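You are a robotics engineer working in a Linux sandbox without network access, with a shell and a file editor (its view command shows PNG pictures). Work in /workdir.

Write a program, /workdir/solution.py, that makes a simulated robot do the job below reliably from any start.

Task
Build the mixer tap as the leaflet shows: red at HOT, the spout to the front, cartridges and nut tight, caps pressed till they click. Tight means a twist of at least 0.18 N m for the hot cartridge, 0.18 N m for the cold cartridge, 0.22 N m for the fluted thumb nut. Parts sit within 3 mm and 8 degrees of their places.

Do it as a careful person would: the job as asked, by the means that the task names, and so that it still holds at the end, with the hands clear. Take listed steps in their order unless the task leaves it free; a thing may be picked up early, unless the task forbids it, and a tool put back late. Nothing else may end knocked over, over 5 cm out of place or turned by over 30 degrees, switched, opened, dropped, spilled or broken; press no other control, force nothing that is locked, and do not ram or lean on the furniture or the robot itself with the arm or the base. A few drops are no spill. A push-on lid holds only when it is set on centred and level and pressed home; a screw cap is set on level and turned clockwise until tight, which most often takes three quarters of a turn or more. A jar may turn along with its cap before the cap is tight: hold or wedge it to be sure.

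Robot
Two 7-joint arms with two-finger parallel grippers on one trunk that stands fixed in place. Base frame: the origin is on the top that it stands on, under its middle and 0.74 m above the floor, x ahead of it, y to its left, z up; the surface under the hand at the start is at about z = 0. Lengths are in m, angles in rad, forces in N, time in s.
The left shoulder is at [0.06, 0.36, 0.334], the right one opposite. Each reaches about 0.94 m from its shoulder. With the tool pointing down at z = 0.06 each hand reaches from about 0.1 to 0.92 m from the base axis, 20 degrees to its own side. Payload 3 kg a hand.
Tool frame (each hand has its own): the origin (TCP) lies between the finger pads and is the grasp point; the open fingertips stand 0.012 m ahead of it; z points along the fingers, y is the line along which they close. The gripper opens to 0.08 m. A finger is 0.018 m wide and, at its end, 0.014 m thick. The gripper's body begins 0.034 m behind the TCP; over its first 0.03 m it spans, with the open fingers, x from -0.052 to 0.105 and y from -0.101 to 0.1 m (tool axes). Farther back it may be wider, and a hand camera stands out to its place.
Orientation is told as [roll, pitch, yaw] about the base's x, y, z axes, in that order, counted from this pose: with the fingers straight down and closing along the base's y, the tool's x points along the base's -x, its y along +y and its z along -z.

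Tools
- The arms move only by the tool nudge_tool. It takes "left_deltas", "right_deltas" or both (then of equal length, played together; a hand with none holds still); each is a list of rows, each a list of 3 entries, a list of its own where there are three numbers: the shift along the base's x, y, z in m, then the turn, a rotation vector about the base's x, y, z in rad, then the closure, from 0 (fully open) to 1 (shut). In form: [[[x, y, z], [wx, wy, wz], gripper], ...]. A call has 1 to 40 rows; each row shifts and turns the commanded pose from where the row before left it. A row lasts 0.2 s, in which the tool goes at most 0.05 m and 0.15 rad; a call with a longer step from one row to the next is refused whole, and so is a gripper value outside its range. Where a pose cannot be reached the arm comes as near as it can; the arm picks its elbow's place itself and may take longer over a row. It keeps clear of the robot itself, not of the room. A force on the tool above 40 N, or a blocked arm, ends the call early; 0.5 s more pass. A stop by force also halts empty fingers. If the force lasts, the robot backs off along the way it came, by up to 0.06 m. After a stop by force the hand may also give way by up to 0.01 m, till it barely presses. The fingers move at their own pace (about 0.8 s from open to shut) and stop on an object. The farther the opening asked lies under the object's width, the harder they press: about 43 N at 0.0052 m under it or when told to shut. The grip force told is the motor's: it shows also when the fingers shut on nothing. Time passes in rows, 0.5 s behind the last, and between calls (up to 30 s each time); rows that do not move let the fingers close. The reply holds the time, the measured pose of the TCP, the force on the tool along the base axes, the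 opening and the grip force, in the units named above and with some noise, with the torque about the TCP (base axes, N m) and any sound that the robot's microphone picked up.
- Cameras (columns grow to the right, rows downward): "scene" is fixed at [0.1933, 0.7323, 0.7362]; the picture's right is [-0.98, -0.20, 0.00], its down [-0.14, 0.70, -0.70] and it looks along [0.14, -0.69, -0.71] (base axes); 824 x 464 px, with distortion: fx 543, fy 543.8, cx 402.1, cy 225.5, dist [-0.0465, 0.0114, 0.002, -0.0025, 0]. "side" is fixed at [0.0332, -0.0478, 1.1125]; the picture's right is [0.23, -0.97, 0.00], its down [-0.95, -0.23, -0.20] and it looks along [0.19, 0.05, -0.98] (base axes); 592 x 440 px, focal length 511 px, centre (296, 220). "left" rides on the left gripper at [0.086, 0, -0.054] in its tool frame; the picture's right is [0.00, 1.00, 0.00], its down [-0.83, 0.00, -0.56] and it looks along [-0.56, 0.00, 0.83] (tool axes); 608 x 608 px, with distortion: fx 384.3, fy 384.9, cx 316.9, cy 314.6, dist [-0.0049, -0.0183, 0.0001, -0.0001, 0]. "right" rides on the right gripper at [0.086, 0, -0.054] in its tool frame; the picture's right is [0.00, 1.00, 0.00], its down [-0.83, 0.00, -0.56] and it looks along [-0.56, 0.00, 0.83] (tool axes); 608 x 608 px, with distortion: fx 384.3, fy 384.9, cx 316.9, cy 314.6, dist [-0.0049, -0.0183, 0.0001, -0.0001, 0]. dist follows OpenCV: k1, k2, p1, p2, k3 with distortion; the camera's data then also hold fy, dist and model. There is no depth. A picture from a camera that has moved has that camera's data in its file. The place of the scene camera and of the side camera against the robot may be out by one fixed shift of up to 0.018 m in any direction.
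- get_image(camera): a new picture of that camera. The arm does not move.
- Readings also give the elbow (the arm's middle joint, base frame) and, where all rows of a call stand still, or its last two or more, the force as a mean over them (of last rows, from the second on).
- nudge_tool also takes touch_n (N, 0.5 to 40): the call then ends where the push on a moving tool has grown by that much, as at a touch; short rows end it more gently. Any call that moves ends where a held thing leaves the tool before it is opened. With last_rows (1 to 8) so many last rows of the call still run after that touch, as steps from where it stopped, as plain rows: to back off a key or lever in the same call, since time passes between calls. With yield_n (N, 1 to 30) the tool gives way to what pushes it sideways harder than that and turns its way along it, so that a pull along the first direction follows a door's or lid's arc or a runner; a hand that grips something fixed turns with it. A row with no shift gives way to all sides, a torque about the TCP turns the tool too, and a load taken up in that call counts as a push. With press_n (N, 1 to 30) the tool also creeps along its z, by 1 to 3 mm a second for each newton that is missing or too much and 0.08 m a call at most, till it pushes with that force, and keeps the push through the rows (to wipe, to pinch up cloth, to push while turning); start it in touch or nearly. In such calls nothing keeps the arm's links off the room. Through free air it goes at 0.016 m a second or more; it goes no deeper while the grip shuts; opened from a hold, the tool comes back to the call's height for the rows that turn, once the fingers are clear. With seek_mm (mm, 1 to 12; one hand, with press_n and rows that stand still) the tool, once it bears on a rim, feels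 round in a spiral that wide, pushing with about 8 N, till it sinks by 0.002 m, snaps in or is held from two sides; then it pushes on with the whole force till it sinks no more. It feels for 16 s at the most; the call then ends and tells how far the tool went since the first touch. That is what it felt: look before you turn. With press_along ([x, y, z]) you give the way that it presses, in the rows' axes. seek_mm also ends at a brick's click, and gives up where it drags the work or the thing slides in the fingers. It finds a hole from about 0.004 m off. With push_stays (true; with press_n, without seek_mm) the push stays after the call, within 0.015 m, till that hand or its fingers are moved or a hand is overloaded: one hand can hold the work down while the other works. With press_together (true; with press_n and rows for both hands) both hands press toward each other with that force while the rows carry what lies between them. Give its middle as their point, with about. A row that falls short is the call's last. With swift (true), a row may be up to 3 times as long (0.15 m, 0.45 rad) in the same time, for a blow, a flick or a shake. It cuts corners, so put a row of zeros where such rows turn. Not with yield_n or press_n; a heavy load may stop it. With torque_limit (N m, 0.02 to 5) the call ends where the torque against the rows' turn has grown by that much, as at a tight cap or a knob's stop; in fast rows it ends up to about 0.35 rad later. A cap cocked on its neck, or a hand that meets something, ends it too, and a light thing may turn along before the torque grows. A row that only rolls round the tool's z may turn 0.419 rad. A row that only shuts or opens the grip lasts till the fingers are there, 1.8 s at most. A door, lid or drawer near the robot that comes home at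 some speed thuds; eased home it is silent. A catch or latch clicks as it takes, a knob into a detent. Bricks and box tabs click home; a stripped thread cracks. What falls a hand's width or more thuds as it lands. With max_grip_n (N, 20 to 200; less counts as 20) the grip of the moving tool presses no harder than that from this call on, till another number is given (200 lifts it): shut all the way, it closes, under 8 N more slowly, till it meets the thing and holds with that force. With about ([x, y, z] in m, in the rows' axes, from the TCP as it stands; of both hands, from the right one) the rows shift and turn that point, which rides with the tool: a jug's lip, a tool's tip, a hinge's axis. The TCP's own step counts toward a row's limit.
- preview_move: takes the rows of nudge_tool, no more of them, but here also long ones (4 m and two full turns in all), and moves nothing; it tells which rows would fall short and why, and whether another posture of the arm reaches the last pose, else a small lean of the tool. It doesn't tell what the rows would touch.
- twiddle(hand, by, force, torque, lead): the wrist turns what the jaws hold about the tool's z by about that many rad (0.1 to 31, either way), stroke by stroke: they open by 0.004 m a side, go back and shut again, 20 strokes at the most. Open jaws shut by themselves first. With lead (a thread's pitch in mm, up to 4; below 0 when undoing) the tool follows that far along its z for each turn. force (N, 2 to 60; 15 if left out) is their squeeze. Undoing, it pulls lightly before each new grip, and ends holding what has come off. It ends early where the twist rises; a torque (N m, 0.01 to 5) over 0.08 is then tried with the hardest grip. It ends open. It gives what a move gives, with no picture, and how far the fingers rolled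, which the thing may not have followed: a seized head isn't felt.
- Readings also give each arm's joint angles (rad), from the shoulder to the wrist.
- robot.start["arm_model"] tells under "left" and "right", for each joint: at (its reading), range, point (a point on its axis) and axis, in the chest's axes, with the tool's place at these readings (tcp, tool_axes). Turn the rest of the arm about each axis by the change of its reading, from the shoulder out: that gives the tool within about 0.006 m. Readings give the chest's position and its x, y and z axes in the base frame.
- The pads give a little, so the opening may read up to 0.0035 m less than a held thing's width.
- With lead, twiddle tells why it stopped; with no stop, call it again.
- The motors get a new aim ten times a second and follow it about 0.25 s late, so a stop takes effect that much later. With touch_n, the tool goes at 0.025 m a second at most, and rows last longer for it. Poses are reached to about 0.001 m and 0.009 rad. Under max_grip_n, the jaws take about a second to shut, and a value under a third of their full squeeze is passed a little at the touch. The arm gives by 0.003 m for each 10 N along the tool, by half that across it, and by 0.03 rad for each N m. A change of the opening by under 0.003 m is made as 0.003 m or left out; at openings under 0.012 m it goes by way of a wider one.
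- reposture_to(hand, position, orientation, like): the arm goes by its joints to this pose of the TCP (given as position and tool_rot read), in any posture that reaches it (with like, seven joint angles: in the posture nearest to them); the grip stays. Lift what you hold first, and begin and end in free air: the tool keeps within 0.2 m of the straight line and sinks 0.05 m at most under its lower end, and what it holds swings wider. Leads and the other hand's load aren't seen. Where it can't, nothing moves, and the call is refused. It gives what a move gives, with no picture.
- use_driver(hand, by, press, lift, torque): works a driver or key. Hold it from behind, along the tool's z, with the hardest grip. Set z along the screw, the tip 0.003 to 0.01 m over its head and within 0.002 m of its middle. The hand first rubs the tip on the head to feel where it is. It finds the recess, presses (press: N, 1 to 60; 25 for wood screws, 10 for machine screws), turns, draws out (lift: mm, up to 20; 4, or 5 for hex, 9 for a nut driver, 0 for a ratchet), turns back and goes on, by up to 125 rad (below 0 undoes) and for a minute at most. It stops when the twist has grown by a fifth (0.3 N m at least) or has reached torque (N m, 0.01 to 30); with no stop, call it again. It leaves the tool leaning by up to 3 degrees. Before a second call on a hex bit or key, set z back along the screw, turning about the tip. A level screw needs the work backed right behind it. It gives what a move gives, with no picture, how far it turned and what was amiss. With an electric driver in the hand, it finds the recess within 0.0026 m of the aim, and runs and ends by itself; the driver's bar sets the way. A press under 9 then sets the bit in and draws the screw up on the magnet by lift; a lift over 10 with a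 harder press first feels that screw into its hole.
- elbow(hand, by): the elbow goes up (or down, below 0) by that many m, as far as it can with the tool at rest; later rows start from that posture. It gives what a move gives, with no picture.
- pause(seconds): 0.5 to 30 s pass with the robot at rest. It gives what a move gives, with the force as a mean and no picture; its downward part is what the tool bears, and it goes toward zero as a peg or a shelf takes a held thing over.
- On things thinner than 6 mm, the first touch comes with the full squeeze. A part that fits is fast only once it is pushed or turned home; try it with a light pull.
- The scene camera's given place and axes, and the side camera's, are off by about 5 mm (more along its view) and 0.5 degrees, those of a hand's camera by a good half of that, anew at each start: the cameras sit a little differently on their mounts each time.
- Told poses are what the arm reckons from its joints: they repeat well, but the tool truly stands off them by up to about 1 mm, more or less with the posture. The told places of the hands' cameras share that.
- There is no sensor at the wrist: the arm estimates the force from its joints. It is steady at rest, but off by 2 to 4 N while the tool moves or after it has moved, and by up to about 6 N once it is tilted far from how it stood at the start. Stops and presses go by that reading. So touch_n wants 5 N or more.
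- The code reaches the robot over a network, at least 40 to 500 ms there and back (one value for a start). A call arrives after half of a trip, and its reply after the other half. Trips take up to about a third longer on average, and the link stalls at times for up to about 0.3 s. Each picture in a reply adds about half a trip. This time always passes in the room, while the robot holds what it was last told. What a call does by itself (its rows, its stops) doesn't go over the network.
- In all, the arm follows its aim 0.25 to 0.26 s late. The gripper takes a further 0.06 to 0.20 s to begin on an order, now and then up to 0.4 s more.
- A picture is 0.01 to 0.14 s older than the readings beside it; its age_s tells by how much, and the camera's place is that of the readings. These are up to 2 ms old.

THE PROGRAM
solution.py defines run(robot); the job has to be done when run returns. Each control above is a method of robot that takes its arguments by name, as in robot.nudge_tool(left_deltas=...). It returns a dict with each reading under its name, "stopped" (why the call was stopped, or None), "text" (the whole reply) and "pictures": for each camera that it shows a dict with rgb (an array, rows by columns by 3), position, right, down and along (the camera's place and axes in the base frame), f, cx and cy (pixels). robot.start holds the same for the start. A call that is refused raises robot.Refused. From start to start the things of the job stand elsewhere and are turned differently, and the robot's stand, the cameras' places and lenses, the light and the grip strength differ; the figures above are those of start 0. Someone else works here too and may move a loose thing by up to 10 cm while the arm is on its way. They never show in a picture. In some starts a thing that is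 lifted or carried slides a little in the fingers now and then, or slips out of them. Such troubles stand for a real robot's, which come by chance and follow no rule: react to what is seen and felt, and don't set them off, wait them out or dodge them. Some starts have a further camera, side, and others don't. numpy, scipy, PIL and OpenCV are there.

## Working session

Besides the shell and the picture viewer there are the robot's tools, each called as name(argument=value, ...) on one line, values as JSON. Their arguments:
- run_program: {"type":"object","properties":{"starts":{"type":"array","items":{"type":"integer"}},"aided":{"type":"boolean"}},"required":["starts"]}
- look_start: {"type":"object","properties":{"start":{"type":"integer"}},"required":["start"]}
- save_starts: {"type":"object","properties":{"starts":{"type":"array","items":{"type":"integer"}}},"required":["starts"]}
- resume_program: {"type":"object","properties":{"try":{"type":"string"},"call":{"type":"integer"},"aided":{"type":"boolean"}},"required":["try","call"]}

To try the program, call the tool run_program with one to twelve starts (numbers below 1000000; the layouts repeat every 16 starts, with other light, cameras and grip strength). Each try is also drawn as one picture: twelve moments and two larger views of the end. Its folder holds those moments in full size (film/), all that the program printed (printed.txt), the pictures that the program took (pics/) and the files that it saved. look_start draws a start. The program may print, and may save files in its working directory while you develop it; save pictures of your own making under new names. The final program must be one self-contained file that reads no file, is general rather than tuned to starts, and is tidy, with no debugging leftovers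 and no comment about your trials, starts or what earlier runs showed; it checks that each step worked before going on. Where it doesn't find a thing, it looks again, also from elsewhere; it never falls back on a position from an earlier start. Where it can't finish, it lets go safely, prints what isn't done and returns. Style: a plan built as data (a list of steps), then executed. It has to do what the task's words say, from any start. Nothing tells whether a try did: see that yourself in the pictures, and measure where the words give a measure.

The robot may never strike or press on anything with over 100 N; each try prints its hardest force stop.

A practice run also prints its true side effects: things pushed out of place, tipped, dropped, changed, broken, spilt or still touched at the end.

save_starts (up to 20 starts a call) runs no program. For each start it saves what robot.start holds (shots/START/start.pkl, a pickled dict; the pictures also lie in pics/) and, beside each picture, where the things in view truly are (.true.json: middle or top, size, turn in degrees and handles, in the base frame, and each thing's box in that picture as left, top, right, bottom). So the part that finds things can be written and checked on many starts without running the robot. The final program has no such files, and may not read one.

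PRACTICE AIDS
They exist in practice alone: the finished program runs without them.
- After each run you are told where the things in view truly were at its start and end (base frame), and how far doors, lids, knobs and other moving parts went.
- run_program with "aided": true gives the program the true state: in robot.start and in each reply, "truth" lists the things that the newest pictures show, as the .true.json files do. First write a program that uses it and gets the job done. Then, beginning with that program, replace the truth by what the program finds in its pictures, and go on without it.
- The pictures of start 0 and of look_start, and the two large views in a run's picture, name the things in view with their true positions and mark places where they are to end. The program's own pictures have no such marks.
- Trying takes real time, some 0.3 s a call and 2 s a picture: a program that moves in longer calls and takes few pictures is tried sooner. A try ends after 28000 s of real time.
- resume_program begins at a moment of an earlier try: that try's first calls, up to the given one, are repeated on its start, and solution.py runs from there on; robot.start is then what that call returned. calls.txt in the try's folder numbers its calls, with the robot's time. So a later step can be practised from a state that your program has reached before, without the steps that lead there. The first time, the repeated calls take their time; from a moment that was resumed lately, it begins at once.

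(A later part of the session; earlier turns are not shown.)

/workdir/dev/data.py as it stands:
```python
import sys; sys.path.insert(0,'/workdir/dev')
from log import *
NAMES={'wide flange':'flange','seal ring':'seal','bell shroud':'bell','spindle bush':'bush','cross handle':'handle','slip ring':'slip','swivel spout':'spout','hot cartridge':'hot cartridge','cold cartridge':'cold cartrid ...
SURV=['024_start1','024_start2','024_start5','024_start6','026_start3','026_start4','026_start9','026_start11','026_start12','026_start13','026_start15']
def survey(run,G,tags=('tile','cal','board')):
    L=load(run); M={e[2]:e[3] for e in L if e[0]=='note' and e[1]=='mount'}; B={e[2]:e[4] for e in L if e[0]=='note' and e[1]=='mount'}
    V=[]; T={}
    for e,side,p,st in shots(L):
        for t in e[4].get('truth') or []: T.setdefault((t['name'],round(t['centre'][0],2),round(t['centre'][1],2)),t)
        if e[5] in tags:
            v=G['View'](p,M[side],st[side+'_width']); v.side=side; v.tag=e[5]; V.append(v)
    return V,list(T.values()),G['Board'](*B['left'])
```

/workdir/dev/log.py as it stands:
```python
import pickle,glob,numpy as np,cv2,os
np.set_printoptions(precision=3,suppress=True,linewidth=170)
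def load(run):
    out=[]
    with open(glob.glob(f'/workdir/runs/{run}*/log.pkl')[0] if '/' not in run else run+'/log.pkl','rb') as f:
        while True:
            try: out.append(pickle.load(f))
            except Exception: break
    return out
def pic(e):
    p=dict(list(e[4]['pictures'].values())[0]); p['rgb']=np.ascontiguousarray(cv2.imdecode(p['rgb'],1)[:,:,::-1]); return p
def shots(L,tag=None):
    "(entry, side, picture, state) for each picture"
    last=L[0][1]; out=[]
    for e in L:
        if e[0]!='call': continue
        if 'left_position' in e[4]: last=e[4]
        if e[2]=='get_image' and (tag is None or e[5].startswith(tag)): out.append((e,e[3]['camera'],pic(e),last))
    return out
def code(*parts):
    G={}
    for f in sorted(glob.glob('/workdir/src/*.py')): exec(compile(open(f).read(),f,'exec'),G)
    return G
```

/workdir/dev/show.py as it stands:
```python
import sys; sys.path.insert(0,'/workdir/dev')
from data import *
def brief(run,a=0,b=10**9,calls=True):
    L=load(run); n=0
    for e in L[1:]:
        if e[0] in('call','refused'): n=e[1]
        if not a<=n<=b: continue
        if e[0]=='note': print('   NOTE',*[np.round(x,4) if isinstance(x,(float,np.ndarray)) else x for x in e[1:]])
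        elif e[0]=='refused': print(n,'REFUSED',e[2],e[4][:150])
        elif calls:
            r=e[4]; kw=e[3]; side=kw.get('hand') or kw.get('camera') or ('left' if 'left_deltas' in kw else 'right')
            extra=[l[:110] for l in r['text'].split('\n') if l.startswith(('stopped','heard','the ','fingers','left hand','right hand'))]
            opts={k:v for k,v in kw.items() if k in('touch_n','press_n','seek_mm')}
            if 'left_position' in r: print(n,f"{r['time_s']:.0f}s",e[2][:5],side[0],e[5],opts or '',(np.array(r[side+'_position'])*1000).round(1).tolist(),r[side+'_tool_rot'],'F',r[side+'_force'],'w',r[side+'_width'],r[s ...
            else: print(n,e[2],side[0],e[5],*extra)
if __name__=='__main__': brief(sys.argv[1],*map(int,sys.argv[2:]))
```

```bash
cd /workdir && cat src/70_job*
```

```text
# ---------------------------------------------------------------- the job

class Job:
    """The two arms, the room, and the things that the steps are made of."""

    def __init__(self, robot):
        self.link = Link(robot)
        left, right = (robot.start[f'{side}_position'][1] for side in ('left', 'right'))
        self.room = Room((min(right - 0.12, -0.5), max(left + 0.12, 0.5)), np.array([[0.5, -1.0], [0.5, 1.0]]))
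        self.arms = [Arm(self.link, self.room, side) for side in ('left', 'right')][::1 if left + right > 0 else -1]
        self.arms[0].other, self.arms[1].other = self.arms[::-1]
        self.room.shoulders = [arm.chain.shoulder for arm in self.arms]
        self.refused = []

    def use(self, arm):
        """Makes this the working arm, with the other out of its way."""
        self.arms = [arm, arm.other]
        arm.other.rest()
        return arm

    # -- finding

    def find_board(self):
        between = np.mean([self.link.robot.start[f'{arm.side}_position'][1] for arm in self.arms])
        for aside, yaw in grid([0, 0.2, -0.2], [0, 0.8]):
            target = np.array([0.34, between + aside, 0])
            for arm in self.arms:
                for view in arm.look_at(target, 0.44, yaw):
                    board = spot_board(view, target)
                    if board:
                        return board
        raise Trouble('the board does not show')

    def calibrate(self, arm):
        """Learns how an arm's camera sits, and where that arm finds the board."""
        board, views = self.room.board, []
        for along, distance, yaw, leans in (
                (0, 0.32, 0, (0.6, 0.45, 0.75, 0.3)), (0.05, 0.24, -1.4, (0, 0.15, 0.3)),
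                (-0.06, 0.24, -0.5, (0.6, 0.45, 0.75, 0.3)), (0.06, 0.24, 0.5, (0, 0.15, 0.3, 0.5)),
                (-0.05, 0.24, 1.5, (0.2, 0, 0.4)), (0, 0.24, 2.7, (0, 0.2))):
            tag(self, 'cal')
            views += arm.look_at(board.place([LABEL_AT[0], along, LABEL_AT[2]]), distance, yaw, leans)
        arm.mount, arm.board = fit_mount_and_board(views, board)
        note(self, 'mount', arm.side, arm.mount, (arm.board.xy, arm.board.yaw))

    def look_over(self, targets, distance, yaw=0.0):
        """Views of points on the table, each from the nearer arm if it can."""
        views, left = [], []
        for arm in self.arms:
            mine = [at for at in targets if norm(at - arm.chain.shoulder) <= norm(at - arm.other.chain.shoulder)]
            if arm.board is None:
                self.calibrate(self.use(arm))
            tag(self, 'tile')
            for target in mine + left[:]:
                seen = self.use(arm).look_at(target, distance, yaw)
                views += seen
                left += [] if seen else [target]
        return views

    def loose(self):
        """How many parts of each kind are still to be fitted."""
        fitted = [part.kind for part in self.room.fitted.values()]
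        return {kind: kind.count - fitted.count(kind) for kind in KINDS.values() if fitted.count(kind) < kind.count}

    def missing(self):
        return [kind for kind, count in self.loose().items() if len(self.room.of_kind(kind)) < count]

    def survey(self, shift=0.0, yaw=0.0):
        middle = self.room.board.xy[1]
        targets = [np.array([x, middle + y + shift, 0]) for y in (-0.39, -0.13, 0.13, 0.39) for x in (0.2, 0.5)]
        views = self.look_over(targets, 0.38, yaw)
        leaflet = None if self.room.racks else find_leaflet(views, self.room.board)
        if leaflet is not None:
            self.room.leaflet = leaflet
        self.room.take_stock(views, Area([0.33, middle], (0.36, 0.66), 1.5 * MM), self.loose())

    def search(self, near=None):
        """Looks for what is missing: first round a place, then over the whole table from new sides."""
        if near is not None:
            target = point(near, 0)
            views = self.look_over([target], 0.36, 0.6) + self.look_over([target], 0.3, -0.6)
            self.room.take_stock(views, Area(near[:2], 0.24, 1.5 * MM), self.loose())
        for shift, yaw in ((0.06, 0.6), (-0.06, -0.6)):
            if self.missing():
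                self.survey(shift, yaw)

    # -- taking

    def come_down(self, way):
        """Goes to an approach's gate, and makes sure that the arm reaches its pose from there."""
        arm = self.use(way.arm)
        try:
            arm.travel(way.gate)
            if not arm.can_glide(way.pose.level(min(way.gate.at[2], way.pose.at[2] + LOOK_HEIGHT)), way.pose):
                raise Trouble(f'the {arm.side} arm cannot reach down there')
        except Dropped:
            raise
        except Trouble:
            self.refused.append(way)
            raise
        return arm

    def rise(self, way):
        """Leaves an approach's pose as it came."""
        arm = way.arm
        arm.glide(arm.pose.level(max(arm.pose.at[2], min(way.gate.at[2], way.pose.at[2] + LOOK_HEIGHT))), 0.02)
        arm.glide(replace(way.gate, yaw=arm.pose.yaw, lean=arm.pose.lean))

    def take(self, part, way, hold):
        """Takes a part as planned, after a close look at it."""
        arm, kind = way.arm, part.kind
        self.use(arm).set_opening(way.opening)
        self.come_down(way)
        arm.feel_down(way.pose.moved(LOOK_HEIGHT * UP), 8, 0.02)
        tag(self, 'pre ' + kind.name)
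        view = arm.look()
        seen = refine(view, refine(view, part, 0.008), 1.5 * MM, 0, 0.15)
        note(self, 'pre', kind.name, part.foot, part.yaw, seen.foot, seen.yaw, seen.score, face_shows(view, seen))
        if face_shows(view, seen) < 0.3:
            self.rise(way)
            self.room.parts.remove(part)
            self.search(part.foot)
            raise Trouble(f'the {kind.name} is not where it was')
        part.foot, part.yaw = seen.foot, seen.yaw
        pose = hold.pose(part.foot, part.yaw)
        if arm.room.gap(hand_surface(round(way.opening, 3), 6 * MM) @ pose.axes.T + pose.at, [] if kind.limbs else [part]) < 0:
            self.rise(way)
            raise Trouble(f'the {kind.name} lies otherwise than it seemed')
        arm.glide(pose.moved(0.03 * UP + max(0, kind.height * MM - pose.at[2] + part.foot[2]) * UP * 0.5), 0.02)
        arm.feel_down(pose, step=4 * MM)
        if arm.read('position')[2] > pose.at[2] + 2 * MM:
            arm.feel_down(pose)
        if arm.read('position')[2] > pose.at[2] + 2 * MM:
            self.rise(way)
            self.search(part.foot)
            raise Trouble(f'the hand met something on its way down to the {kind.name}')
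        arm.set_opening((kind.width - kind.squash) * MM if kind.squash else 0.0)
        if abs(arm.read('width') - kind.width * MM) > 2.5 * MM or arm.read('grip_force') < 1.5:
            arm.set_opening(way.opening)
            self.rise(way)
            self.search(part.foot)
            raise Trouble(f'the jaws did not close on the {kind.name} as they should')
        self.room.parts.remove(part)
        foot = (part.foot - arm.read('position')) @ arm.measured_axes()
        arm.hold = replace(hold, foot=foot * [1, 0, 1])
        tag(self, 'grip ' + kind.name)
        arm.hold, sharp = find_in_hand(arm.look(), arm, (2 * MM, 1 * MM, 0, 0.12), 0)
        note(self, 'grip', kind.name, hold, foot, arm.hold, sharp)
        self.rise(way)
        return arm

    # -- setting down

    def foot_height(self, arm):
        return (arm.read('position') + arm.measured_axes() @ arm.hold.foot)[2]

    def deliver(self, arm, goal):
        """Sets the held part at its goal and lets go. Returns the part as it then stands, and a view of it."""
        kind = arm.hold.kind
        way = delivery(arm, arm.hold, goal, self.refused)
        if way is None:
            raise Trouble(f'the {arm.side} hand cannot bring the {kind.name} to its place')
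        yaw = way.pose.yaw + arm.hold.twist
        low = (way.pose.at + way.pose.axes @ arm.hold.foot)[2]
        self.come_down(way)
        arm.glide(arm.hold.pose(goal.foot(arm, goal.entry + 0.012), yaw), 0.02)
        tag(self, 'hover ' + kind.name)
        view = arm.look()
        board = recentre_board(view, arm.board)
        seen, sharp = find_in_hand(view, arm, (6 * MM, 0, 6 * MM, 0), 0.2)
        note(self, 'hover', kind.name, arm.hold, seen, sharp, board.xy - arm.board.xy, goal.foot(arm, low), yaw)
        if norm(seen.foot - arm.hold.foot) > 2.5 * MM:
            arm.hold = seen
        xy = goal.spot(arm)
        arm.glide(arm.hold.pose(point(xy, goal.entry + 0.005), yaw), 0.01)
        pose = arm.hold.pose(point(xy, low - 0.5 * MM), yaw)
        tag(self, 'insert ' + kind.name)
        arm.feel_down(pose, step=2 * MM)
        if self.foot_height(arm) > max(low + 2 * MM, 0) and not goal.push:
            arm.feel_down(pose, 9, 1.5 * MM)
        if goal.push:
            arm.feel_down(pose.moved(-0.004 * UP), goal.push, 1.5 * MM)
        if self.foot_height(arm) > goal.caught and not kind.squash:
            tag(self, 'seek ' + kind.name)
            arm.nudge([arm.row()] * 3, press_n=10, seek_mm=4, press_along=[0, 0, -1])
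            arm.take_measured_pose()
            arm.feel_down(arm.pose.moved((low - self.foot_height(arm)) * UP), 9, 1.5 * MM)
        height = self.foot_height(arm)
        note(self, 'in', kind.name, height, low)
        if height > goal.caught:
            self.rise(way)
            raise Trouble(f'the {kind.name} did not go onto its place')
        arm.hold = None
        arm.set_opening(way.opening)
        arm.glide(arm.pose.level(max(way.pose.at[2] + 0.04, goal.entry + 0.03)), 0.02)
        tag(self, 'done ' + kind.name)
        view = arm.look()
        arm.glide(replace(way.gate, yaw=arm.pose.yaw, lean=arm.pose.lean))
        return Part(kind, point(xy, goal.home), yaw), view

    def put_aside(self, arm):
        """Stands the held part on the bare table, where it is easy to take again."""
        kind, room = arm.hold.kind, self.room
        area = Area([0.36, room.board.xy[1]], (0.24, 0.54), 0.03)
        feet = area.points(0.0)[room.open_table(area)].astype(float)
        feet = feet[norm(feet[:, None, :2] - np.array(room.shoulders)[:, :2], axis=-1).min(1) > 0.3]
        free = np.minimum(gap_to_posts(feet[:, None], room.posts()), room.gap_to_furniture(feet[:, None]))
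        handy = np.minimum(free, 0.13) - 0.1 * norm(feet - arm.pose.level(0).at, axis=1)
        for foot in feet[np.argsort(-handy)[:20]]:
            yaws = [yaw for yaw in np.arange(12) * np.pi / 6 if room.gap(foot + kind.footprint(yaw)) > 0.025]
            goal = Goal(lambda _: foot[:2], 0.002, 0.004, 0.0, yaws)
            if delivery(arm, arm.hold, goal, self.refused):
                room.parts.append(self.deliver(arm, goal)[0])
                return
        raise Trouble('there is no free place on the table')

    def make_room(self, part):
        """Puts aside the neighbour that keeps the hands from a part."""
        def hinders(other):
            self.room.parts.remove(other)
            way, _ = choose_grasp(self.arms, part, None, self.refused)
            self.room.parts.append(other)
            return way is not None

        gaps = {other: gap_to_posts(part.foot[None], other.posts()) for other in self.room.parts if other is not part}
        near = sorted((other for other in gaps if gaps[other] < 0.13), key=gaps.get)
        for other in chain(filter(hinders, near), near):
            way, hold = choose_grasp(self.arms, other, None, self.refused)
            if way:
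                return self.put_aside(self.take(other, way, hold))
        raise Trouble(f'no hand can get at the {part.kind.name}')

    def fetch(self, kind, goal):
        """The arm that holds a part of this kind so that it can bring it to the goal."""
        for _ in range(4):
            if not self.room.of_kind(kind):
                self.search()
            parts = sorted(self.room.of_kind(kind), key=lambda part: norm(part.foot[:2] - goal.spot(self.arms[0])))
            if not parts:
                raise Trouble(f'no {kind.name} is to be seen')
            for wanted, part in product((goal, None), parts):
                way, hold = choose_grasp(self.arms, part, wanted, self.refused)
                if way:
                    note(self, 'plan', kind.name, way.arm.side, way.pose, way.opening, way.cost, wanted is None)
                    arm = self.take(part, way, hold)
                    if wanted:
                        return arm
                    self.put_aside(arm)
                    break
            else:
                self.make_room(parts[0])
        raise Trouble(f'no hand can bring the {kind.name} to its place')

    def stand_over(self, seat, z, yaws, opening):
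        """Brings a hand, fingers straight down, to just over this height at a seat."""
        ways = [approach(arm, Pose(point(arm.board.seat(seat), z), yaw), [opening],
                         [part for (where, _), part in self.room.fitted.items() if where == seat])
                for arm in self.arms for yaw in yaws]
        way = cheapest(replace(way, cost=way.cost + 0.5 * (way.arm is not self.arms[0]))
                       for way in ways if way and not like_any(way.arm, way.pose, self.refused))
        if way is None:
            raise Trouble(f'no hand reaches the {seat} seat')
        self.use(way.arm).set_opening(opening)
        self.come_down(way)
        return way

    def recover(self):
        """After a trouble, brings the working hand up empty, with what it held put aside."""
        arm = self.arms[0]
        lost = arm.hold and arm.read('width') < 0.6 * arm.hold.kind.width * MM
        if lost:
            arm.hold = None
        if not arm.hold and arm.pose.at[2] < TRAVEL_HEIGHT:
            arm.set_opening(max(arm.opening, min(FULL_OPENING, arm.read('width') + 8 * MM)))
        if arm.pose.at[2] < TRAVEL_HEIGHT - MM:
            arm.glide(arm.pose.level(TRAVEL_HEIGHT), 0.02)
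        if arm.hold:
            self.put_aside(arm)
        if lost:
            self.search(arm.pose.at)


# ---------------------------------------------------------------- the steps

@dataclass(frozen=True)
class Survey:
    def __str__(self):
        return 'find the board and the parts'

    def do(self, job):
        job.room.settle_round(job.find_board())
        job.survey()
        job.search()


@dataclass(frozen=True)
class Fit:
    """Takes a part and sets it on a seat. Heights are those of its foot, in mm."""
    part: str
    seat: str
    entry: float
    caught: float
    home: float
    push: float = 0
    yaw: float = None

    def __str__(self):
        return f'set the {self.part} on the {self.seat} seat'

    def do(self, job):
        kind = KINDS[self.part]
        count = kind.limbs or 18
        yaws = job.room.board.yaw + (self.yaw or 0) + np.arange(count) * 2 * np.pi / count
        goal = Goal(lambda arm: arm.board.seat(self.seat), self.entry * MM, self.caught * MM, self.home * MM, yaws, self.push)
        arm = job.fetch(kind, goal)
        part, view = job.deliver(arm, goal)
        seen = refine(view, part, 0, 0.012, 0.15)
        note(job, 'done', kind.name, part.foot, seen.foot, seen.yaw - part.yaw, seen.score)
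        job.room.fitted[self.seat, self.home] = part


@dataclass(frozen=True)
class Tighten:
    """Screws the topmost part of a seat down until it is tight."""
    seat: str
    grip: float     # the height of the grasp point over the part's foot
    home: float
    pitch: float
    torque: float

    def __str__(self):
        return f'tighten the part on the {self.seat} seat'

    def do(self, job):
        part = list(job.room.fitted.values())[-1]
        count = part.kind.flats or 12
        way = job.stand_over(self.seat, part.foot[2] + self.grip * MM, part.yaw + np.arange(count) * 2 * np.pi / count,
                             (2 * part.kind.radius + 12) * MM)
        arm = way.arm
        tag(job, 'tighten')
        arm.glide(way.pose.moved(0.03 * UP), 0.02)
        if not arm.feel_down(way.pose) and arm.pose.at[2] > way.pose.at[2] + 2 * MM:
            raise Trouble(f'the hand does not come down round the {part.kind.name}')
        for _ in range(8):
            reply = arm.move('twiddle', hand=arm.side, by=9.4, force=20, torque=self.torque, lead=self.pitch)
            arm.take_measured_pose()
            arm.opening = float(arm.read('width'))
            rolled = float(re.search(r'fingers rolled: (\S+)', reply['text'])[1])
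            part.foot[2] = max(self.home * MM, part.foot[2] - rolled / (2 * np.pi) * self.pitch * MM)
            note(job, 'twiddle', part.kind.name, rolled, part.foot[2])
            if 'rose to the torque' in reply['text']:
                break
            arm.glide(Pose(point(way.pose.at, part.foot[2] + self.grip * MM), arm.pose.yaw))
        else:
            raise Trouble(f'the {part.kind.name} does not come tight')
        arm.glide(arm.pose.moved(0.045 * UP), 0.02)
        tag(job, 'tight ' + part.kind.name)
        seen = refine(arm.look(), part, 0, 0.012)
        note(job, 'tight', part.kind.name, part.foot[2], seen.foot[2], seen.score)
        job.rise(way)
        part.foot[2] = self.home * MM


@dataclass(frozen=True)
class Press:
    """Presses the topmost part of a seat home with the fingertips."""
    seat: str
    opening: float
    home: float
    click: bool = False

    def __str__(self):
        return f'press the part on the {self.seat} seat home'

    def do(self, job):
        part = list(job.room.fitted.values())[-1]
        reach = (part.kind.height + 12) * MM
        way = job.stand_over(self.seat, self.home * MM + reach, job.room.board.yaw + np.arange(8) * np.pi / 4,
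                             self.opening * MM)
        arm = way.arm
        tag(job, 'press ' + part.kind.name)
        arm.glide(way.pose.moved(0.014 * UP), 0.02)
        arm.feel_down(way.pose, step=2 * MM)
        job.link.sounds.clear()
        arm.feel_down(way.pose.moved(-0.013 * UP), 32, 0.7 * MM)
        height = arm.read('position')[2] - reach
        note(job, 'press', part.kind.name, height, list(job.link.sounds))
        arm.glide(arm.pose.level(way.pose.at[2] + 0.03), 0.01)
        tag(job, 'pressed ' + part.kind.name)
        arm.look()
        job.rise(way)
        part.foot[2] = self.home * MM
```

```bash
cd /workdir && ls runs | tail -8; python - <<'E'
import sys; sys.path.insert(0,'dev')
from log import *
for run in ('028_start0','028_start3','028_start4'):
    L=load(run); n=0
    print(run)
    for e in L[1:]:
        if e[0] in('call','refused'): n=e[1]
        if e[0]=='note' and e[1] in('trouble','step'): print('  ',n,*e[1:])
E
```

```text
026_start4
026_start9
027_start0
027_start3
027_start4
028_start0
028_start3
028_start4
028_start0
   0 step find the board and the parts
   48 step set the flange on the hot seat
   59 trouble set the flange on the hot seat the flange slipped out of the left hand
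   86 step set the flange on the cold seat
   109 step set the seal on the hot seat
   130 step set the seal on the cold seat
   151 step set the hot cartridge on the hot seat
   172 step tighten the part on the hot seat
   184 step set the cold cartridge on the cold seat
   205 step tighten the part on the cold seat
   217 step set the bell on the hot seat
   239 step set the bell on the cold seat
   261 step set the bush on the hot seat
   285 step set the bush on the cold seat
   307 step set the handle on the hot seat
   324 trouble set the handle on the hot seat the jaws did not close on the handle as they should
   336 trouble set the handle on the hot seat the handle is not where it was
   353 trouble set the handle on the hot seat the jaws did not close on the handle as they should
   369 trouble set the handle on the hot seat the jaws did not close on the handle as they should
   385 trouble set the handle on the hot seat the jaws did not close on the handle as they should
   401 trouble set the handle on the hot seat the jaws did not close on the handle as they should
   417 trouble set the handle on the hot seat the jaws did not close on the handle as they should
   433 trouble set the handle on the hot seat the jaws did not close on the handle as they should
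028_start3
   0 step find the board and the parts
   45 step set the flange on the hot seat
   68 step set the flange on the cold seat
   89 step set the seal on the hot seat
   111 step set the seal on the cold seat
   133 step set the hot cartridge on the hot seat
   154 step tighten the part on the hot seat
   166 step set the cold cartridge on the cold seat
   187 step tighten the part on the cold seat
   199 step set the bell on the hot seat
   220 step set the bell on the cold seat
   245 step set the bush on the hot seat
   269 step set the bush on the cold seat
   293 step set the handle on the hot seat
   307 trouble set the handle on the hot seat the jaws did not close on the handle as they should
   308 trouble set the handle on the hot seat the right arm finds no clear way
   321 trouble set the handle on the hot seat the jaws did not close on the handle as they should
   334 trouble set the handle on the hot seat the jaws did not close on the handle as they should
   347 trouble set the handle on the hot seat the jaws did not close on the handle as they should
   362 trouble set the handle on the hot seat the jaws did not close on the handle as they should
   378 trouble set the handle on the hot seat the jaws did not close on the handle as they should
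   394 trouble set the handle on the hot seat the jaws did not close on the handle as they should
028_start4
   0 step find the board and the parts
   45 step set the flange on the hot seat
   66 step set the flange on the cold seat
   87 step set the seal on the hot seat
   109 step set the seal on the cold seat
   131 step set the hot cartridge on the hot seat
   156 step tighten the part on the hot seat
   170 step set the cold cartridge on the cold seat
   191 step tighten the part on the cold seat
   203 step set the bell on the hot seat
   226 trouble set the bell on the hot seat the bell did not go onto its place
   258 trouble set the bell on the hot seat the bell did not go onto its place
   290 trouble set the bell on the hot seat the bell did not go onto its place
   322 trouble set the bell on the hot seat the bell did not go onto its place
   354 trouble set the bell on the hot seat the bell did not go onto its place
   386 trouble set the bell on the hot seat the bell did not go onto its place
   418 trouble set the bell on the hot seat the bell did not go onto its place
   450 trouble set the bell on the hot seat the bell did not go onto its place
```

```bash
cd /workdir && python dev/show.py 028_start0 307 356 | cut -c1-260; echo; python dev/show.py 028_start3 293 322 | cut -c1-260
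```

```text
307 677s nudge l done bush  [372.8, -113.3, 160.3] [0.0, 1.037, -0.948] F [-0.1, -0.3, -1.9] w 0.0228 0.0
   NOTE done bush [ 0.369 -0.109  0.077] [ 0.369 -0.109  0.084] 0.0 0.4029
   NOTE step set the handle on the hot seat
   NOTE plan handle right {'at': array([0.123, 0.138, 0.017]), 'yaw': np.float64(-0.2394959922774097), 'lean': 0.5} 0.05 0.9931 False
308 682s repos l done bush  [426.9, 459.3, 653.7] [-0.002, 0.002, 0.267] F [2.4, -0.1, 0.4] w 0.0228 0.1
309 683s nudge r done bush  [394.0, -540.7, 653.9] [0.001, 0.0, -0.496] F [-2.1, -0.6, -0.9] w 0.0489 0.0
310 687s repos r done bush  [123.0, 137.9, 160.0] [0.0, 0.495, -0.239] F [-2.6, 1.8, -2.2] w 0.0489 0.2
311 preview_move r done bush
312 691s nudge r done bush {'touch_n': 8} [123.4, 137.3, 72.0] [0.0, 0.498, -0.241] F [-2.6, 2.1, -1.9] w 0.0489 0.1
313 get_image r pre handle
   NOTE pre handle [0.123 0.138 0.   ] 0.5459 [0.122 0.138 0.   ] 0.5365 0.3424 0.9549
314 693s nudge r pre handle  [121.9, 137.8, 47.0] [-0.002, 0.497, -0.25] F [-2.2, 2.4, -1.8] w 0.0489 0.0
315 695s nudge r pre handle {'touch_n': 6} [122.0, 138.4, 16.7] [0.0, 0.497, -0.248] F [-2.4, 1.3, -1.8] w 0.0489 0.1
316 696s nudge r pre handle  [122.3, 138.6, 18.3] [0.002, 0.499, -0.249] F [-1.8, 3.0, 2.9] w 0.0252 43.1
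317 698s nudge r pre handle  [122.4, 138.4, 18.3] [-0.002, 0.497, -0.248] F [-2.5, 1.5, -2.1] w 0.0504 0.0
318 700s nudge r pre handle  [121.6, 137.8, 71.3] [0.0, 0.496, -0.248] F [-1.1, 1.5, -2.0] w 0.0504 0.1
319 701s nudge r pre handle  [122.7, 137.4, 160.1] [0.0, 0.496, -0.25] F [-2.7, 1.2, -2.2] w 0.0504 0.1
320 705s repos r tile  [393.9, -540.8, 654.1] [0.0, -0.002, -0.496] F [-2.0, 1.7, -1.0] w 0.0504 0.0
321 708s repos l tile  [133.5, 128.4, 269.5] [-0.004, 0.501, -0.703] F [1.6, 0.7, 1.2] w 0.0228 0.1
322 get_image l tile
323 710s repos l tile  [126.3, 149.2, 210.4] [0.002, 0.354, -1.902] F [0.6, 1.4, 0.9] w 0.0228 0.0
324 get_image l tile
   NOTE trouble set the handle on the hot seat the jaws did not close on the handle as they should
   NOTE plan handle right {'at': array([0.12 , 0.14 , 0.017]), 'yaw': np.float64(-0.24193843115832658), 'lean': 0.5} 0.05 0.9822 False
325 718s repos l tile  [427.0, 459.1, 653.5] [0.004, -0.004, 0.264] F [1.2, 1.0, 0.4] w 0.0228 0.0
326 722s repos r tile  [119.6, 139.9, 160.0] [-0.003, 0.498, -0.241] F [-1.5, 2.4, -2.4] w 0.0504 0.1
327 preview_move r tile
328 727s nudge r tile {'touch_n': 8} [120.5, 139.4, 71.8] [-0.001, 0.499, -0.239] F [-2.1, 0.9, -2.1] w 0.0504 0.2
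329 get_image r pre handle
   NOTE pre handle [0.12 0.14 0.  ] 0.5435 [0.121 0.139 0.   ] 0.5285 0.0984 -0.1171
330 728s nudge r pre handle  [120.5, 139.3, 71.9] [-0.002, 0.498, -0.239] F [-2.2, 0.9, -1.9] w 0.0504 0.0
331 729s nudge r pre handle  [120.4, 139.3, 160.2] [-0.002, 0.498, -0.241] F [-2.0, 1.9, -2.6] w 0.0504 0.0
332 733s repos r tile  [394.2, -541.8, 654.6] [0.006, 0.002, -0.49] F [-1.8, 0.4, -0.9] w 0.0504 0.1
333 736s repos l tile  [131.9, 130.0, 269.7] [0.004, 0.499, -0.704] F [0.9, -0.3, 0.6] w 0.0228 0.0
334 get_image l tile
335 739s repos l tile  [124.6, 149.8, 210.4] [0.0, 0.354, -1.906] F [1.5, 1.7, 1.1] w 0.0228 0.0
336 get_image l tile
   NOTE trouble set the handle on the hot seat the handle is not where it was
   NOTE plan handle left {'at': array([0.093, 0.072, 0.017]), 'yaw': np.float64(-0.21895204749159702), 'lean': 0.8} 0.05 1.3894 False
337 743s nudge l tile  [124.6, 149.8, 210.5] [0.0, 0.354, -1.902] F [1.5, 1.7, 1.1] w 0.0498 0.1
338 746s repos l tile  [140.0, -52.9, 319.3] [0.0, 0.005, -1.381] F [0.2, 1.4, 0.1] w 0.0498 0.1
339 747s repos l tile  [93.3, 71.5, 159.6] [0.002, 0.801, -0.215] F [0.8, -1.6, 0.5] w 0.0498 0.1
340 preview_move l tile
341 752s nudge l tile {'touch_n': 8} [93.1, 71.2, 71.1] [0.0, 0.799, -0.222] F [0.9, 0.7, 0.5] w 0.0498 0.1
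342 get_image l pre handle
   NOTE pre handle [0.09  0.072 0.   ] 0.5664 [0.09  0.071 0.   ] 0.5402 0.3608 0.96
343 753s nudge l pre handle  [92.9, 69.7, 46.1] [0.0, 0.801, -0.246] F [0.1, 0.2, 0.3] w 0.0498 0.0
344 756s nudge l pre handle {'touch_n': 6} [92.8, 69.8, 16.1] [0.0, 0.801, -0.246] F [0.8, -0.4, 1.2] w 0.0498 0.1
345 757s nudge l pre handle  [93.4, 69.6, 17.3] [0.0, 0.8, -0.244] F [0.9, 0.3, 5.1] w 0.0252 42.8
346 758s nudge l pre handle  [93.4, 69.7, 17.3] [0.0, 0.802, -0.244] F [-0.6, -0.3, -1.1] w 0.0504 0.1
347 760s nudge l pre handle  [92.3, 70.3, 70.6] [0.002, 0.799, -0.244] F [0.5, 0.5, -1.8] w 0.0504 0.0
348 761s nudge l pre handle  [92.4, 72.1, 159.4] [0.002, 0.798, -0.244] F [0.3, -1.0, -1.3] w 0.0504 0.0
349 762s repos l tile  [125.9, 29.2, 265.0] [-0.002, 0.644, -0.873] F [0.6, 0.8, -1.1] w 0.0504 0.1
350 get_image l tile
351 766s repos l tile  [426.7, 459.5, 653.8] [-0.002, -0.004, 0.265] F [1.0, 0.5, -0.8] w 0.0504 0.1
352 770s repos r tile  [180.0, 132.5, 180.2] [-0.003, 0.948, 0.599] F [-1.9, 2.1, -1.0] w 0.0504 0.0
353 get_image r tile
   NOTE trouble set the handle on the hot seat the jaws did not close on the handle as they should
   NOTE plan handle right {'at': array([0.094, 0.07 , 0.017]), 'yaw': np.float64(-0.24027547181035547), 'lean': 0.8} 0.05 1.6944 False
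354 775s repos r tile  [94.0, 70.2, 159.8] [0.003, 0.804, -0.241] F [-2.5, 3.0, -3.6] w 0.0504 0.1
355 preview_move r tile
356 780s nudge r tile {'touch_n': 8} [93.7, 69.7, 71.2] [0.003, 0.805, -0.238] F [-2.1, 1.8, -2.7] w 0.0504 0.0

293 675s nudge l done bush  [368.1, -8.9, 160.2] [0.005, 0.056, -2.794] F [0.2, -1.1, -1.9] w 0.0232 0.0
   NOTE done bush [ 0.369 -0.008  0.077] [ 0.369 -0.008  0.075] 0.0 0.3121
   NOTE step set the handle on the hot seat
   NOTE plan handle left {'at': array([0.074, 0.174, 0.017]), 'yaw': np.float64(-0.4394758289064628), 'lean': 0.8} 0.05 2.5104 False
294 677s nudge l done bush  [368.2, -8.9, 159.9] [0.004, 0.056, -2.794] F [0.0, -1.1, -2.0] w 0.0502 0.0
295 681s repos l done bush  [74.5, 174.3, 159.8] [0.004, 0.798, -0.441] F [-1.8, 1.3, -1.1] w 0.0502 0.0
296 preview_move l done bush
297 686s nudge l done bush {'touch_n': 8} [74.0, 174.2, 71.6] [0.001, 0.798, -0.436] F [-0.5, -0.3, -0.8] w 0.0502 0.1
298 get_image l pre handle
   NOTE pre handle [0.072 0.175 0.   ] 0.3459 [0.07  0.174 0.   ] 0.3759 0.3707 0.96
299 687s nudge l pre handle  [72.7, 173.3, 46.0] [0.004, 0.801, -0.412] F [-2.6, 0.2, -1.1] w 0.0502 0.1
300 690s nudge l pre handle {'touch_n': 6} [72.7, 173.0, 16.0] [0.003, 0.8, -0.412] F [-2.0, 0.5, 0.0] w 0.0502 0.1
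301 691s nudge l pre handle  [73.1, 172.8, 17.5] [0.002, 0.8, -0.412] F [-0.4, 0.8, 1.3] w 0.0257 25.6 stopped in row 1 (left hand): the force on the tool passed its limit at 40 N (the readings are from after the 
302 692s nudge l pre handle  [73.0, 172.9, 17.3] [0.002, 0.8, -0.412] F [-1.4, 1.2, -1.1] w 0.0497 0.1
303 694s nudge l pre handle  [72.8, 173.4, 70.7] [0.002, 0.796, -0.412] F [0.0, -0.7, -1.9] w 0.0497 0.1
304 695s nudge l pre handle  [73.6, 174.9, 159.8] [0.002, 0.796, -0.41] F [-2.6, 0.4, -2.1] w 0.0497 0.2
305 697s repos l tile  [79.2, 162.6, 269.3] [0.003, 0.494, -0.915] F [-0.2, -0.7, -0.7] w 0.0497 0.0
306 get_image l tile
307 701s repos l tile  [379.1, 565.9, 653.9] [-0.002, 0.002, 0.572] F [0.5, -0.3, -0.1] w 0.0497 0.1
   NOTE trouble set the handle on the hot seat the jaws did not close on the handle as they should
   NOTE plan handle right {'at': array([0.073, 0.175, 0.017]), 'yaw': np.float64(-0.41084028362403474), 'lean': 0.8} 0.05 2.5566 False
308 704s nudge r tile  [432.7, -433.5, 654.2] [-0.002, -0.002, -0.195] F [0.3, -2.0, -0.9] w 0.0491 0.0
   NOTE trouble set the handle on the hot seat the right arm finds no clear way
   NOTE plan handle left {'at': array([0.073, 0.175, 0.017]), 'yaw': np.float64(-0.41084028362403474), 'lean': 0.8} 0.05 3.0111 False
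309 710s repos l tile  [72.1, 174.4, 159.5] [0.0, 0.8, -0.412] F [-1.0, -0.1, -1.2] w 0.0497 0.1
310 preview_move l tile
311 714s nudge l tile {'touch_n': 8} [73.1, 174.5, 71.2] [-0.002, 0.801, -0.412] F [-0.2, -0.2, -1.3] w 0.0497 0.0
312 get_image l pre handle
   NOTE pre handle [0.07  0.175 0.   ] 0.3746 [0.07  0.174 0.   ] 0.3633 0.3686 0.96
313 716s nudge l pre handle  [72.7, 173.4, 46.3] [-0.002, 0.801, -0.422] F [-1.1, -2.1, -1.0] w 0.0497 0.0
314 718s nudge l pre handle {'touch_n': 6} [73.0, 172.8, 16.1] [-0.002, 0.801, -0.421] F [-0.4, 0.4, -1.0] w 0.0497 0.1
315 720s nudge l pre handle  [73.8, 172.5, 17.5] [-0.002, 0.799, -0.421] F [1.1, 0.4, 4.7] w 0.0257 26.5
316 721s nudge l pre handle  [73.8, 172.5, 17.4] [-0.002, 0.799, -0.421] F [-0.4, 0.5, -1.0] w 0.0497 0.1
317 723s nudge l pre handle  [72.3, 173.2, 70.8] [-0.002, 0.798, -0.421] F [0.9, 0.0, -3.1] w 0.0497 0.0
318 724s nudge l pre handle  [72.8, 174.8, 159.7] [-0.002, 0.796, -0.421] F [-0.5, -0.6, -1.4] w 0.0497 0.0
319 726s repos l tile  [79.2, 162.4, 269.6] [-0.004, 0.501, -0.914] F [1.0, 1.3, -1.0] w 0.0497 0.1
320 get_image l tile
321 730s repos l tile  [379.4, 566.9, 654.2] [-0.002, 0.002, 0.576] F [-0.1, 0.1, -1.7] w 0.0497 0.1
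   NOTE trouble set the handle on the hot seat the jaws did not close on the handle as they should
   NOTE plan handle left {'at': array([0.073, 0.173, 0.017]), 'yaw': np.float64(-0.4141020493090558), 'lean': 0.8} 0.05 2.7775 False
322 735s repos l tile  [72.2, 172.8, 159.5] [0.0, 0.797, -0.415] F [-1.7, -0.4, -1.7] w 0.0497 0.1
```

```bash
cd /workdir && python dev/show.py 028_start4 87 109 | cut -c1-420; cat dev/mont.py; cat tmp/t10.py
```

```text
87 142s nudge l done flange  [369.1, -108.5, 159.8] [0.002, 0.0, -0.789] F [-0.3, 0.1, 0.0] w 0.0601 0.1
   NOTE done flange [ 0.369 -0.109  0.024] [ 0.369 -0.109  0.026] 0.0 0.258
   NOTE step set the seal on the hot seat
   NOTE plan seal right {'at': array([0.297, 0.246, 0.037]), 'yaw': np.float64(0.418879020478639), 'lean': 0} 0.0504 0.0038 False
88 147s repos l done flange  [426.0, 460.1, 654.4] [-0.002, -0.002, 0.269] F [0.6, -0.4, 0.2] w 0.0601 0.0
89 149s nudge r done flange  [393.9, -540.1, 653.7] [0.0, -0.003, -0.496] F [0.3, 0.5, 0.2] w 0.0499 0.1
90 153s repos r done flange  [297.2, 246.5, 159.9] [0.002, 0.0, 0.417] F [0.3, -0.1, 0.5] w 0.0499 0.2
91 preview_move r done flange
92 156s nudge r done flange {'touch_n': 8} [296.8, 246.3, 91.8] [0.002, 0.0, 0.417] F [0.8, 0.2, 0.6] w 0.0499 0.0
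93 get_image r pre seal
   NOTE pre seal [0.297 0.246 0.024] 1.2043 [0.297 0.247 0.024] 1.2043 0.3302 0.9527
94 157s nudge r pre seal  [297.1, 247.5, 66.1] [0.002, 0.0, 0.417] F [-0.2, -0.9, 1.2] w 0.0499 0.2
95 159s nudge r pre seal {'touch_n': 6} [297.1, 247.1, 36.1] [0.002, 0.0, 0.417] F [-1.0, 0.6, 1.9] w 0.0499 0.1
96 161s nudge r pre seal  [297.0, 247.1, 36.0] [0.002, 0.0, 0.417] F [-0.9, 0.7, 2.0] w 0.0288 2.3
97 get_image r grip seal
   NOTE grip seal {'kind': 'seal', 'foot': array([0.   , 0.   , 0.013]), 'lean': 0, 'twist': np.float64(0.7853981633974483)} [-0.    -0.     0.012] {'kind': 'seal', 'foot': array([-0.003,  0.001,  0.012]), 'lean': np.float64(0.0), 'twist': np.float64(0.7853981633974483)} 0.2518
98 162s nudge r grip seal  [296.6, 246.3, 90.1] [0.002, 0.0, 0.417] F [0.2, 0.8, -1.0] w 0.0288 2.2
99 163s nudge r grip seal  [296.8, 245.9, 159.6] [0.002, 0.0, 0.417] F [-0.2, -0.3, -1.0] w 0.0288 2.2
100 166s repos r grip seal  [370.6, 44.5, 160.6] [0.0, -0.004, 1.658] F [-0.2, 1.6, -0.8] w 0.0288 2.2
101 preview_move r grip seal
102 168s nudge r grip seal  [370.4, 44.6, 75.0] [0.0, -0.004, 1.656] F [-1.0, -1.2, -0.3] w 0.0288 2.6
103 get_image r hover seal
   NOTE hover seal {'kind': 'seal', 'foot': array([-0.003,  0.001,  0.012]), 'lean': np.float64(0.0), 'twist': np.float64(0.7853981633974483)} {'kind': 'seal', 'foot': array([-0.006,  0.001,  0.018]), 'lean': np.float64(-0.15625000000000003), 'twist': np.float64(0.7853981633974483)} 0.336 [-0. -0.] [0.369 0.047 0.046] 2.4435
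104 169s nudge r hover seal  [371.1, 39.0, 72.3] [0.002, -0.157, 1.658] F [-0.4, 2.0, -0.4] w 0.0288 2.4
105 170s nudge r insert seal {'touch_n': 6} [371.2, 38.7, 62.1] [0.002, -0.159, 1.657] F [-0.6, -0.1, 0.8] w 0.0288 2.4
   NOTE in seal 0.0456 0.046
106 171s nudge r insert seal  [371.1, 38.7, 62.0] [0.002, -0.159, 1.657] F [-0.5, 0.1, 0.7] w 0.0389 0.0
107 172s nudge r insert seal  [370.7, 38.5, 97.4] [0.002, -0.159, 1.657] F [-0.4, -0.8, -1.8] w 0.0389 0.0
108 get_image r done seal
109 173s nudge r done seal  [370.2, 44.4, 160.1] [0.002, -0.159, 1.657] F [-1.0, -1.0, -2.4] w 0.0389 0.1
   NOTE done seal [0.369 0.047 0.046] [0.369 0.047 0.043] 0.0 0.3071
   NOTE step set the seal on the cold seat
   NOTE plan seal left {'at': array([ 0.283, -0.31 ,  0.039]), 'yaw': np.float64(0.47123889803846897), 'lean': 0.35} 0.0504 0.2524 False
import sys, cv2, numpy as np
def mont(files, out, cols=3, crop=None, scale=1.0, rot=True, gamma=0.75):
    ims=[]
    for f in files:
        im=cv2.imread(f) if isinstance(f,str) else f
        if crop: im=im[crop[1]:crop[3],crop[0]:crop[2]]
        if rot: im=im[::-1,::-1]
        im=(255*(im/255.)**gamma).astype(np.uint8)
        if scale!=1: im=cv2.resize(im,None,fx=scale,fy=scale,interpolation=cv2.INTER_CUBIC if scale>1 else cv2.INTER_AREA)
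        im=np.ascontiguousarray(im)
        if isinstance(f,str): cv2.putText(im,f.split('/')[-1][:-4],(3,14),0,0.5,(0,255,255),1)
        ims.append(im)
    h=max(i.shape[0] for i in ims); w=max(i.shape[1] for i in ims)
    rows=(len(ims)+cols-1)//cols
    M=np.zeros((rows*h,cols*w,3),np.uint8)
    for i,im in enumerate(ims): M[(i//cols)*h:(i//cols)*h+im.shape[0],(i%cols)*w:(i%cols)*w+im.shape[1]]=im
    cv2.imwrite(out,M)
import sys,time; sys.path.insert(0,'/workdir/dev')
from data import *; from mont import mont
G=code(); globals().update(G)
CORR=dict(left=np.array([-1.244,-1.747,3.551,-2.392,6.157,-3.183])*1e-3,right=np.array([4.606,1.12,-3.514,-2.454,.294,-2.829])*1e-3)
p=pickle.load(open('runs/021_start0/17nut_pre.pkl','rb')); print([k for k in p])
def draw(v,part,axes=None,zoom=4,half=70):
    pts,_=outline(part.kind,part.foot[None],turn(UP,part.yaw) if axes is None else axes,v.origin); uv=v.project(pts[0])
    c=uv[:40].mean(0).astype(int); im=cv2.getRectSubPix(v.rgb,(2*half+1,)*2,tuple(map(float,c)))
    im=cv2.resize(im,None,fx=zoom,fy=zoom,interpolation=cv2.INTER_CUBIC)[:,:,::-1].copy()
    for u in uv: cv2.circle(im,tuple(((u-c+half+.5)*zoom-.5).round().astype(int)),1,(0,0,255),-1)
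    return im
if __name__=='__main__':
  ims=[]
  for f,k,xyz,yaw,side,w in [('021_start0/17nut_pre','nut',(.205,-.13,0),0,'right',.046),('021_start0/18nut_grip','nut',(.205,-.13,0),0,'right',.033),('022_start0/07nut_grip','nut',(.205,-.13,0),0,'right',.033),
    ('011_start0/01seal_pre','seal',(.239,.346,.024),0,'left',.045),('011_start0/02seal_grip','seal',(.239,.346,.024),0,'left',.0294),('012_start0/02cart_grip','hot cartridge',(.264,.298,.006),0,'left',.024),
    ('015_start0/02bell_grip','bell',(.418,.202,0),0,'left',.0393),('015_start0/07bush_grip','bush',(.291,-.217,0),0,'left',.0141),('015_start0/11handle_pre','handle',(.456,.099,0),np.radians(11),'left',.042),
    ('015_start0/12handle_grip','handle',(.456,.099,0),np.radians(11),'left',.03),('015_start0/17cap_grip','red cap',(.46,.308,0),0,'left',.0207),('021_start0/07spout_grip','spout',(.268,.019,0),np.radians(102),'left',.0357)]:
    p=pickle.load(open(f'runs/{f}.pkl','rb')); v=View(p,CORR[side],w); t0=time.time()
    q=refine(v,Part(KINDS[k],np.array(xyz,float),yaw),4*MM,0,0.1); print(f,(q.foot*1000).round(1),round(np.degrees(q.yaw),1),round(q.score,3),round(time.time()-t0,2))
    ims.append(draw(v,q,zoom=2,half=110 if 'grip' in f else 110))
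  mont(ims,'tmp/m.png',cols=4)
```

```bash
cd /workdir && cat dev/data.py; python - <<'E'
import sys; sys.path.insert(0,'dev')
from log import *
L=load('028_start4')
for e,side,p,st in shots(L,'grip seal')[:1]:
    for t in e[4]['truth']: print(t)
E
```

```text
import sys; sys.path.insert(0,'/workdir/dev')
from log import *
NAMES={'wide flange':'flange','seal ring':'seal','bell shroud':'bell','spindle bush':'bush','cross handle':'handle','slip ring':'slip','swivel spout':'spout','hot cartridge':'hot cartridge','cold cartridge':'cold cartridge','index cap':'cap','fluted thumb nut':'nut'}
SURV=['024_start1','024_start2','024_start5','024_start6','026_start3','026_start4','026_start9','026_start11','026_start12','026_start13','026_start15']
def survey(run,G,tags=('tile','cal','board')):
    L=load(run); M={e[2]:e[3] for e in L if e[0]=='note' and e[1]=='mount'}; B={e[2]:e[4] for e in L if e[0]=='note' and e[1]=='mount'}
    V=[]; T={}
    for e,side,p,st in shots(L):
        for t in e[4].get('truth') or []: T.setdefault((t['name'],round(t['centre'][0],2),round(t['centre'][1],2)),t)
        if e[5] in tags:
            v=G['View'](p,M[side],st[side+'_width']); v.side=side; v.tag=e[5]; V.append(v)
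    return V,list(T.values()),G['Board'](*B['left'])
{'name': 'wide flange', 'centre': [0.37, 0.048, 0.029], 'size': [0.052, 0.052, 0.01], 'yaw': 62.0, 'tilt': 0, 'foot_top_z': [0.024, 0.034]}
{'name': 'seal ring', 'centre': [0.296, 0.247, 0.027], 'size': [0.03, 0.03, 0.005], 'yaw': -111.0, 'tilt': 0, 'foot_top_z': [0.024, 0.029]}
{'name': 'bell shroud', 'centre': [0.546, 0.327, 0.022], 'size': [0.041, 0.041, 0.043], 'yaw': -167.0, 'tilt': 0, 'foot_top_z': [0.0, 0.043]}
{'name': 'spindle bush', 'centre': [0.377, 0.143, 0.006], 'size': [0.015, 0.015, 0.012], 'yaw': 14.0, 'tilt': 0, 'foot_top_z': [0.0, 0.013]}
{'name': 'cross handle', 'centre': [0.106, 0.161, 0.007], 'size': [0.057, 0.057, 0.014], 'yaw': 90.0, 'tilt': 0, 'foot_top_z': [0.0, 0.014]}
{'name': 'slip ring', 'centre': [0.258, 0.146, 0.027], 'size': [0.034, 0.034, 0.005], 'yaw': -111.0, 'tilt': 0, 'foot_top_z': [0.024, 0.029]}
{'name': 'wide flange', 'centre': [0.37, -0.109, 0.029], 'size': [0.052, 0.052, 0.01], 'yaw': 15.0, 'tilt': 0, 'foot_top_z': [0.024, 0.034]}
{'name': 'seal ring', 'centre': [0.284, -0.31, 0.027], 'size': [0.03, 0.03, 0.005], 'yaw': -107.0, 'tilt': 0, 'foot_top_z': [0.024, 0.029]}
{'name': 'bell shroud', 'centre': [0.127, -0.237, 0.022], 'size': [0.041, 0.041, 0.043], 'yaw': 49.0, 'tilt': 0, 'foot_top_z': [0.0, 0.043]}
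{'name': 'spindle bush', 'centre': [0.411, -0.342, 0.006], 'size': [0.015, 0.015, 0.012], 'yaw': 165.0, 'tilt': 0, 'foot_top_z': [0.0, 0.013]}
{'name': 'cross handle', 'centre': [0.427, -0.235, 0.007], 'size': [0.057, 0.057, 0.014], 'yaw': 5.0, 'tilt': 0, 'foot_top_z': [0.0, 0.014]}
{'name': 'slip ring', 'centre': [0.252, -0.413, 0.027], 'size': [0.034, 0.034, 0.005], 'yaw': -107.0, 'tilt': 0, 'foot_top_z': [0.024, 0.029]}
{'name': 'swivel spout', 'centre': [0.205, -0.076, 0.023], 'size': [0.036, 0.136, 0.046], 'yaw': -102.0, 'tilt': 0, 'foot_top_z': [0.0, 0.046]}
{'name': 'hot cartridge', 'centre': [0.277, 0.197, 0.034], 'size': [0.029, 0.025, 0.056], 'yaw': -111.0, 'tilt': 0, 'foot_top_z': [0.006, 0.063]}
{'name': 'index cap', 'centre': [0.377, 0.302, 0.006], 'size': [0.022, 0.022, 0.012], 'yaw': -60.0, 'tilt': 0, 'foot_top_z': [0.0, 0.012]}
{'name': 'cold cartridge', 'centre': [0.268, -0.361, 0.034], 'size': [0.029, 0.025, 0.056], 'yaw': -107.0, 'tilt': 0, 'foot_top_z': [0.006, 0.063]}
```

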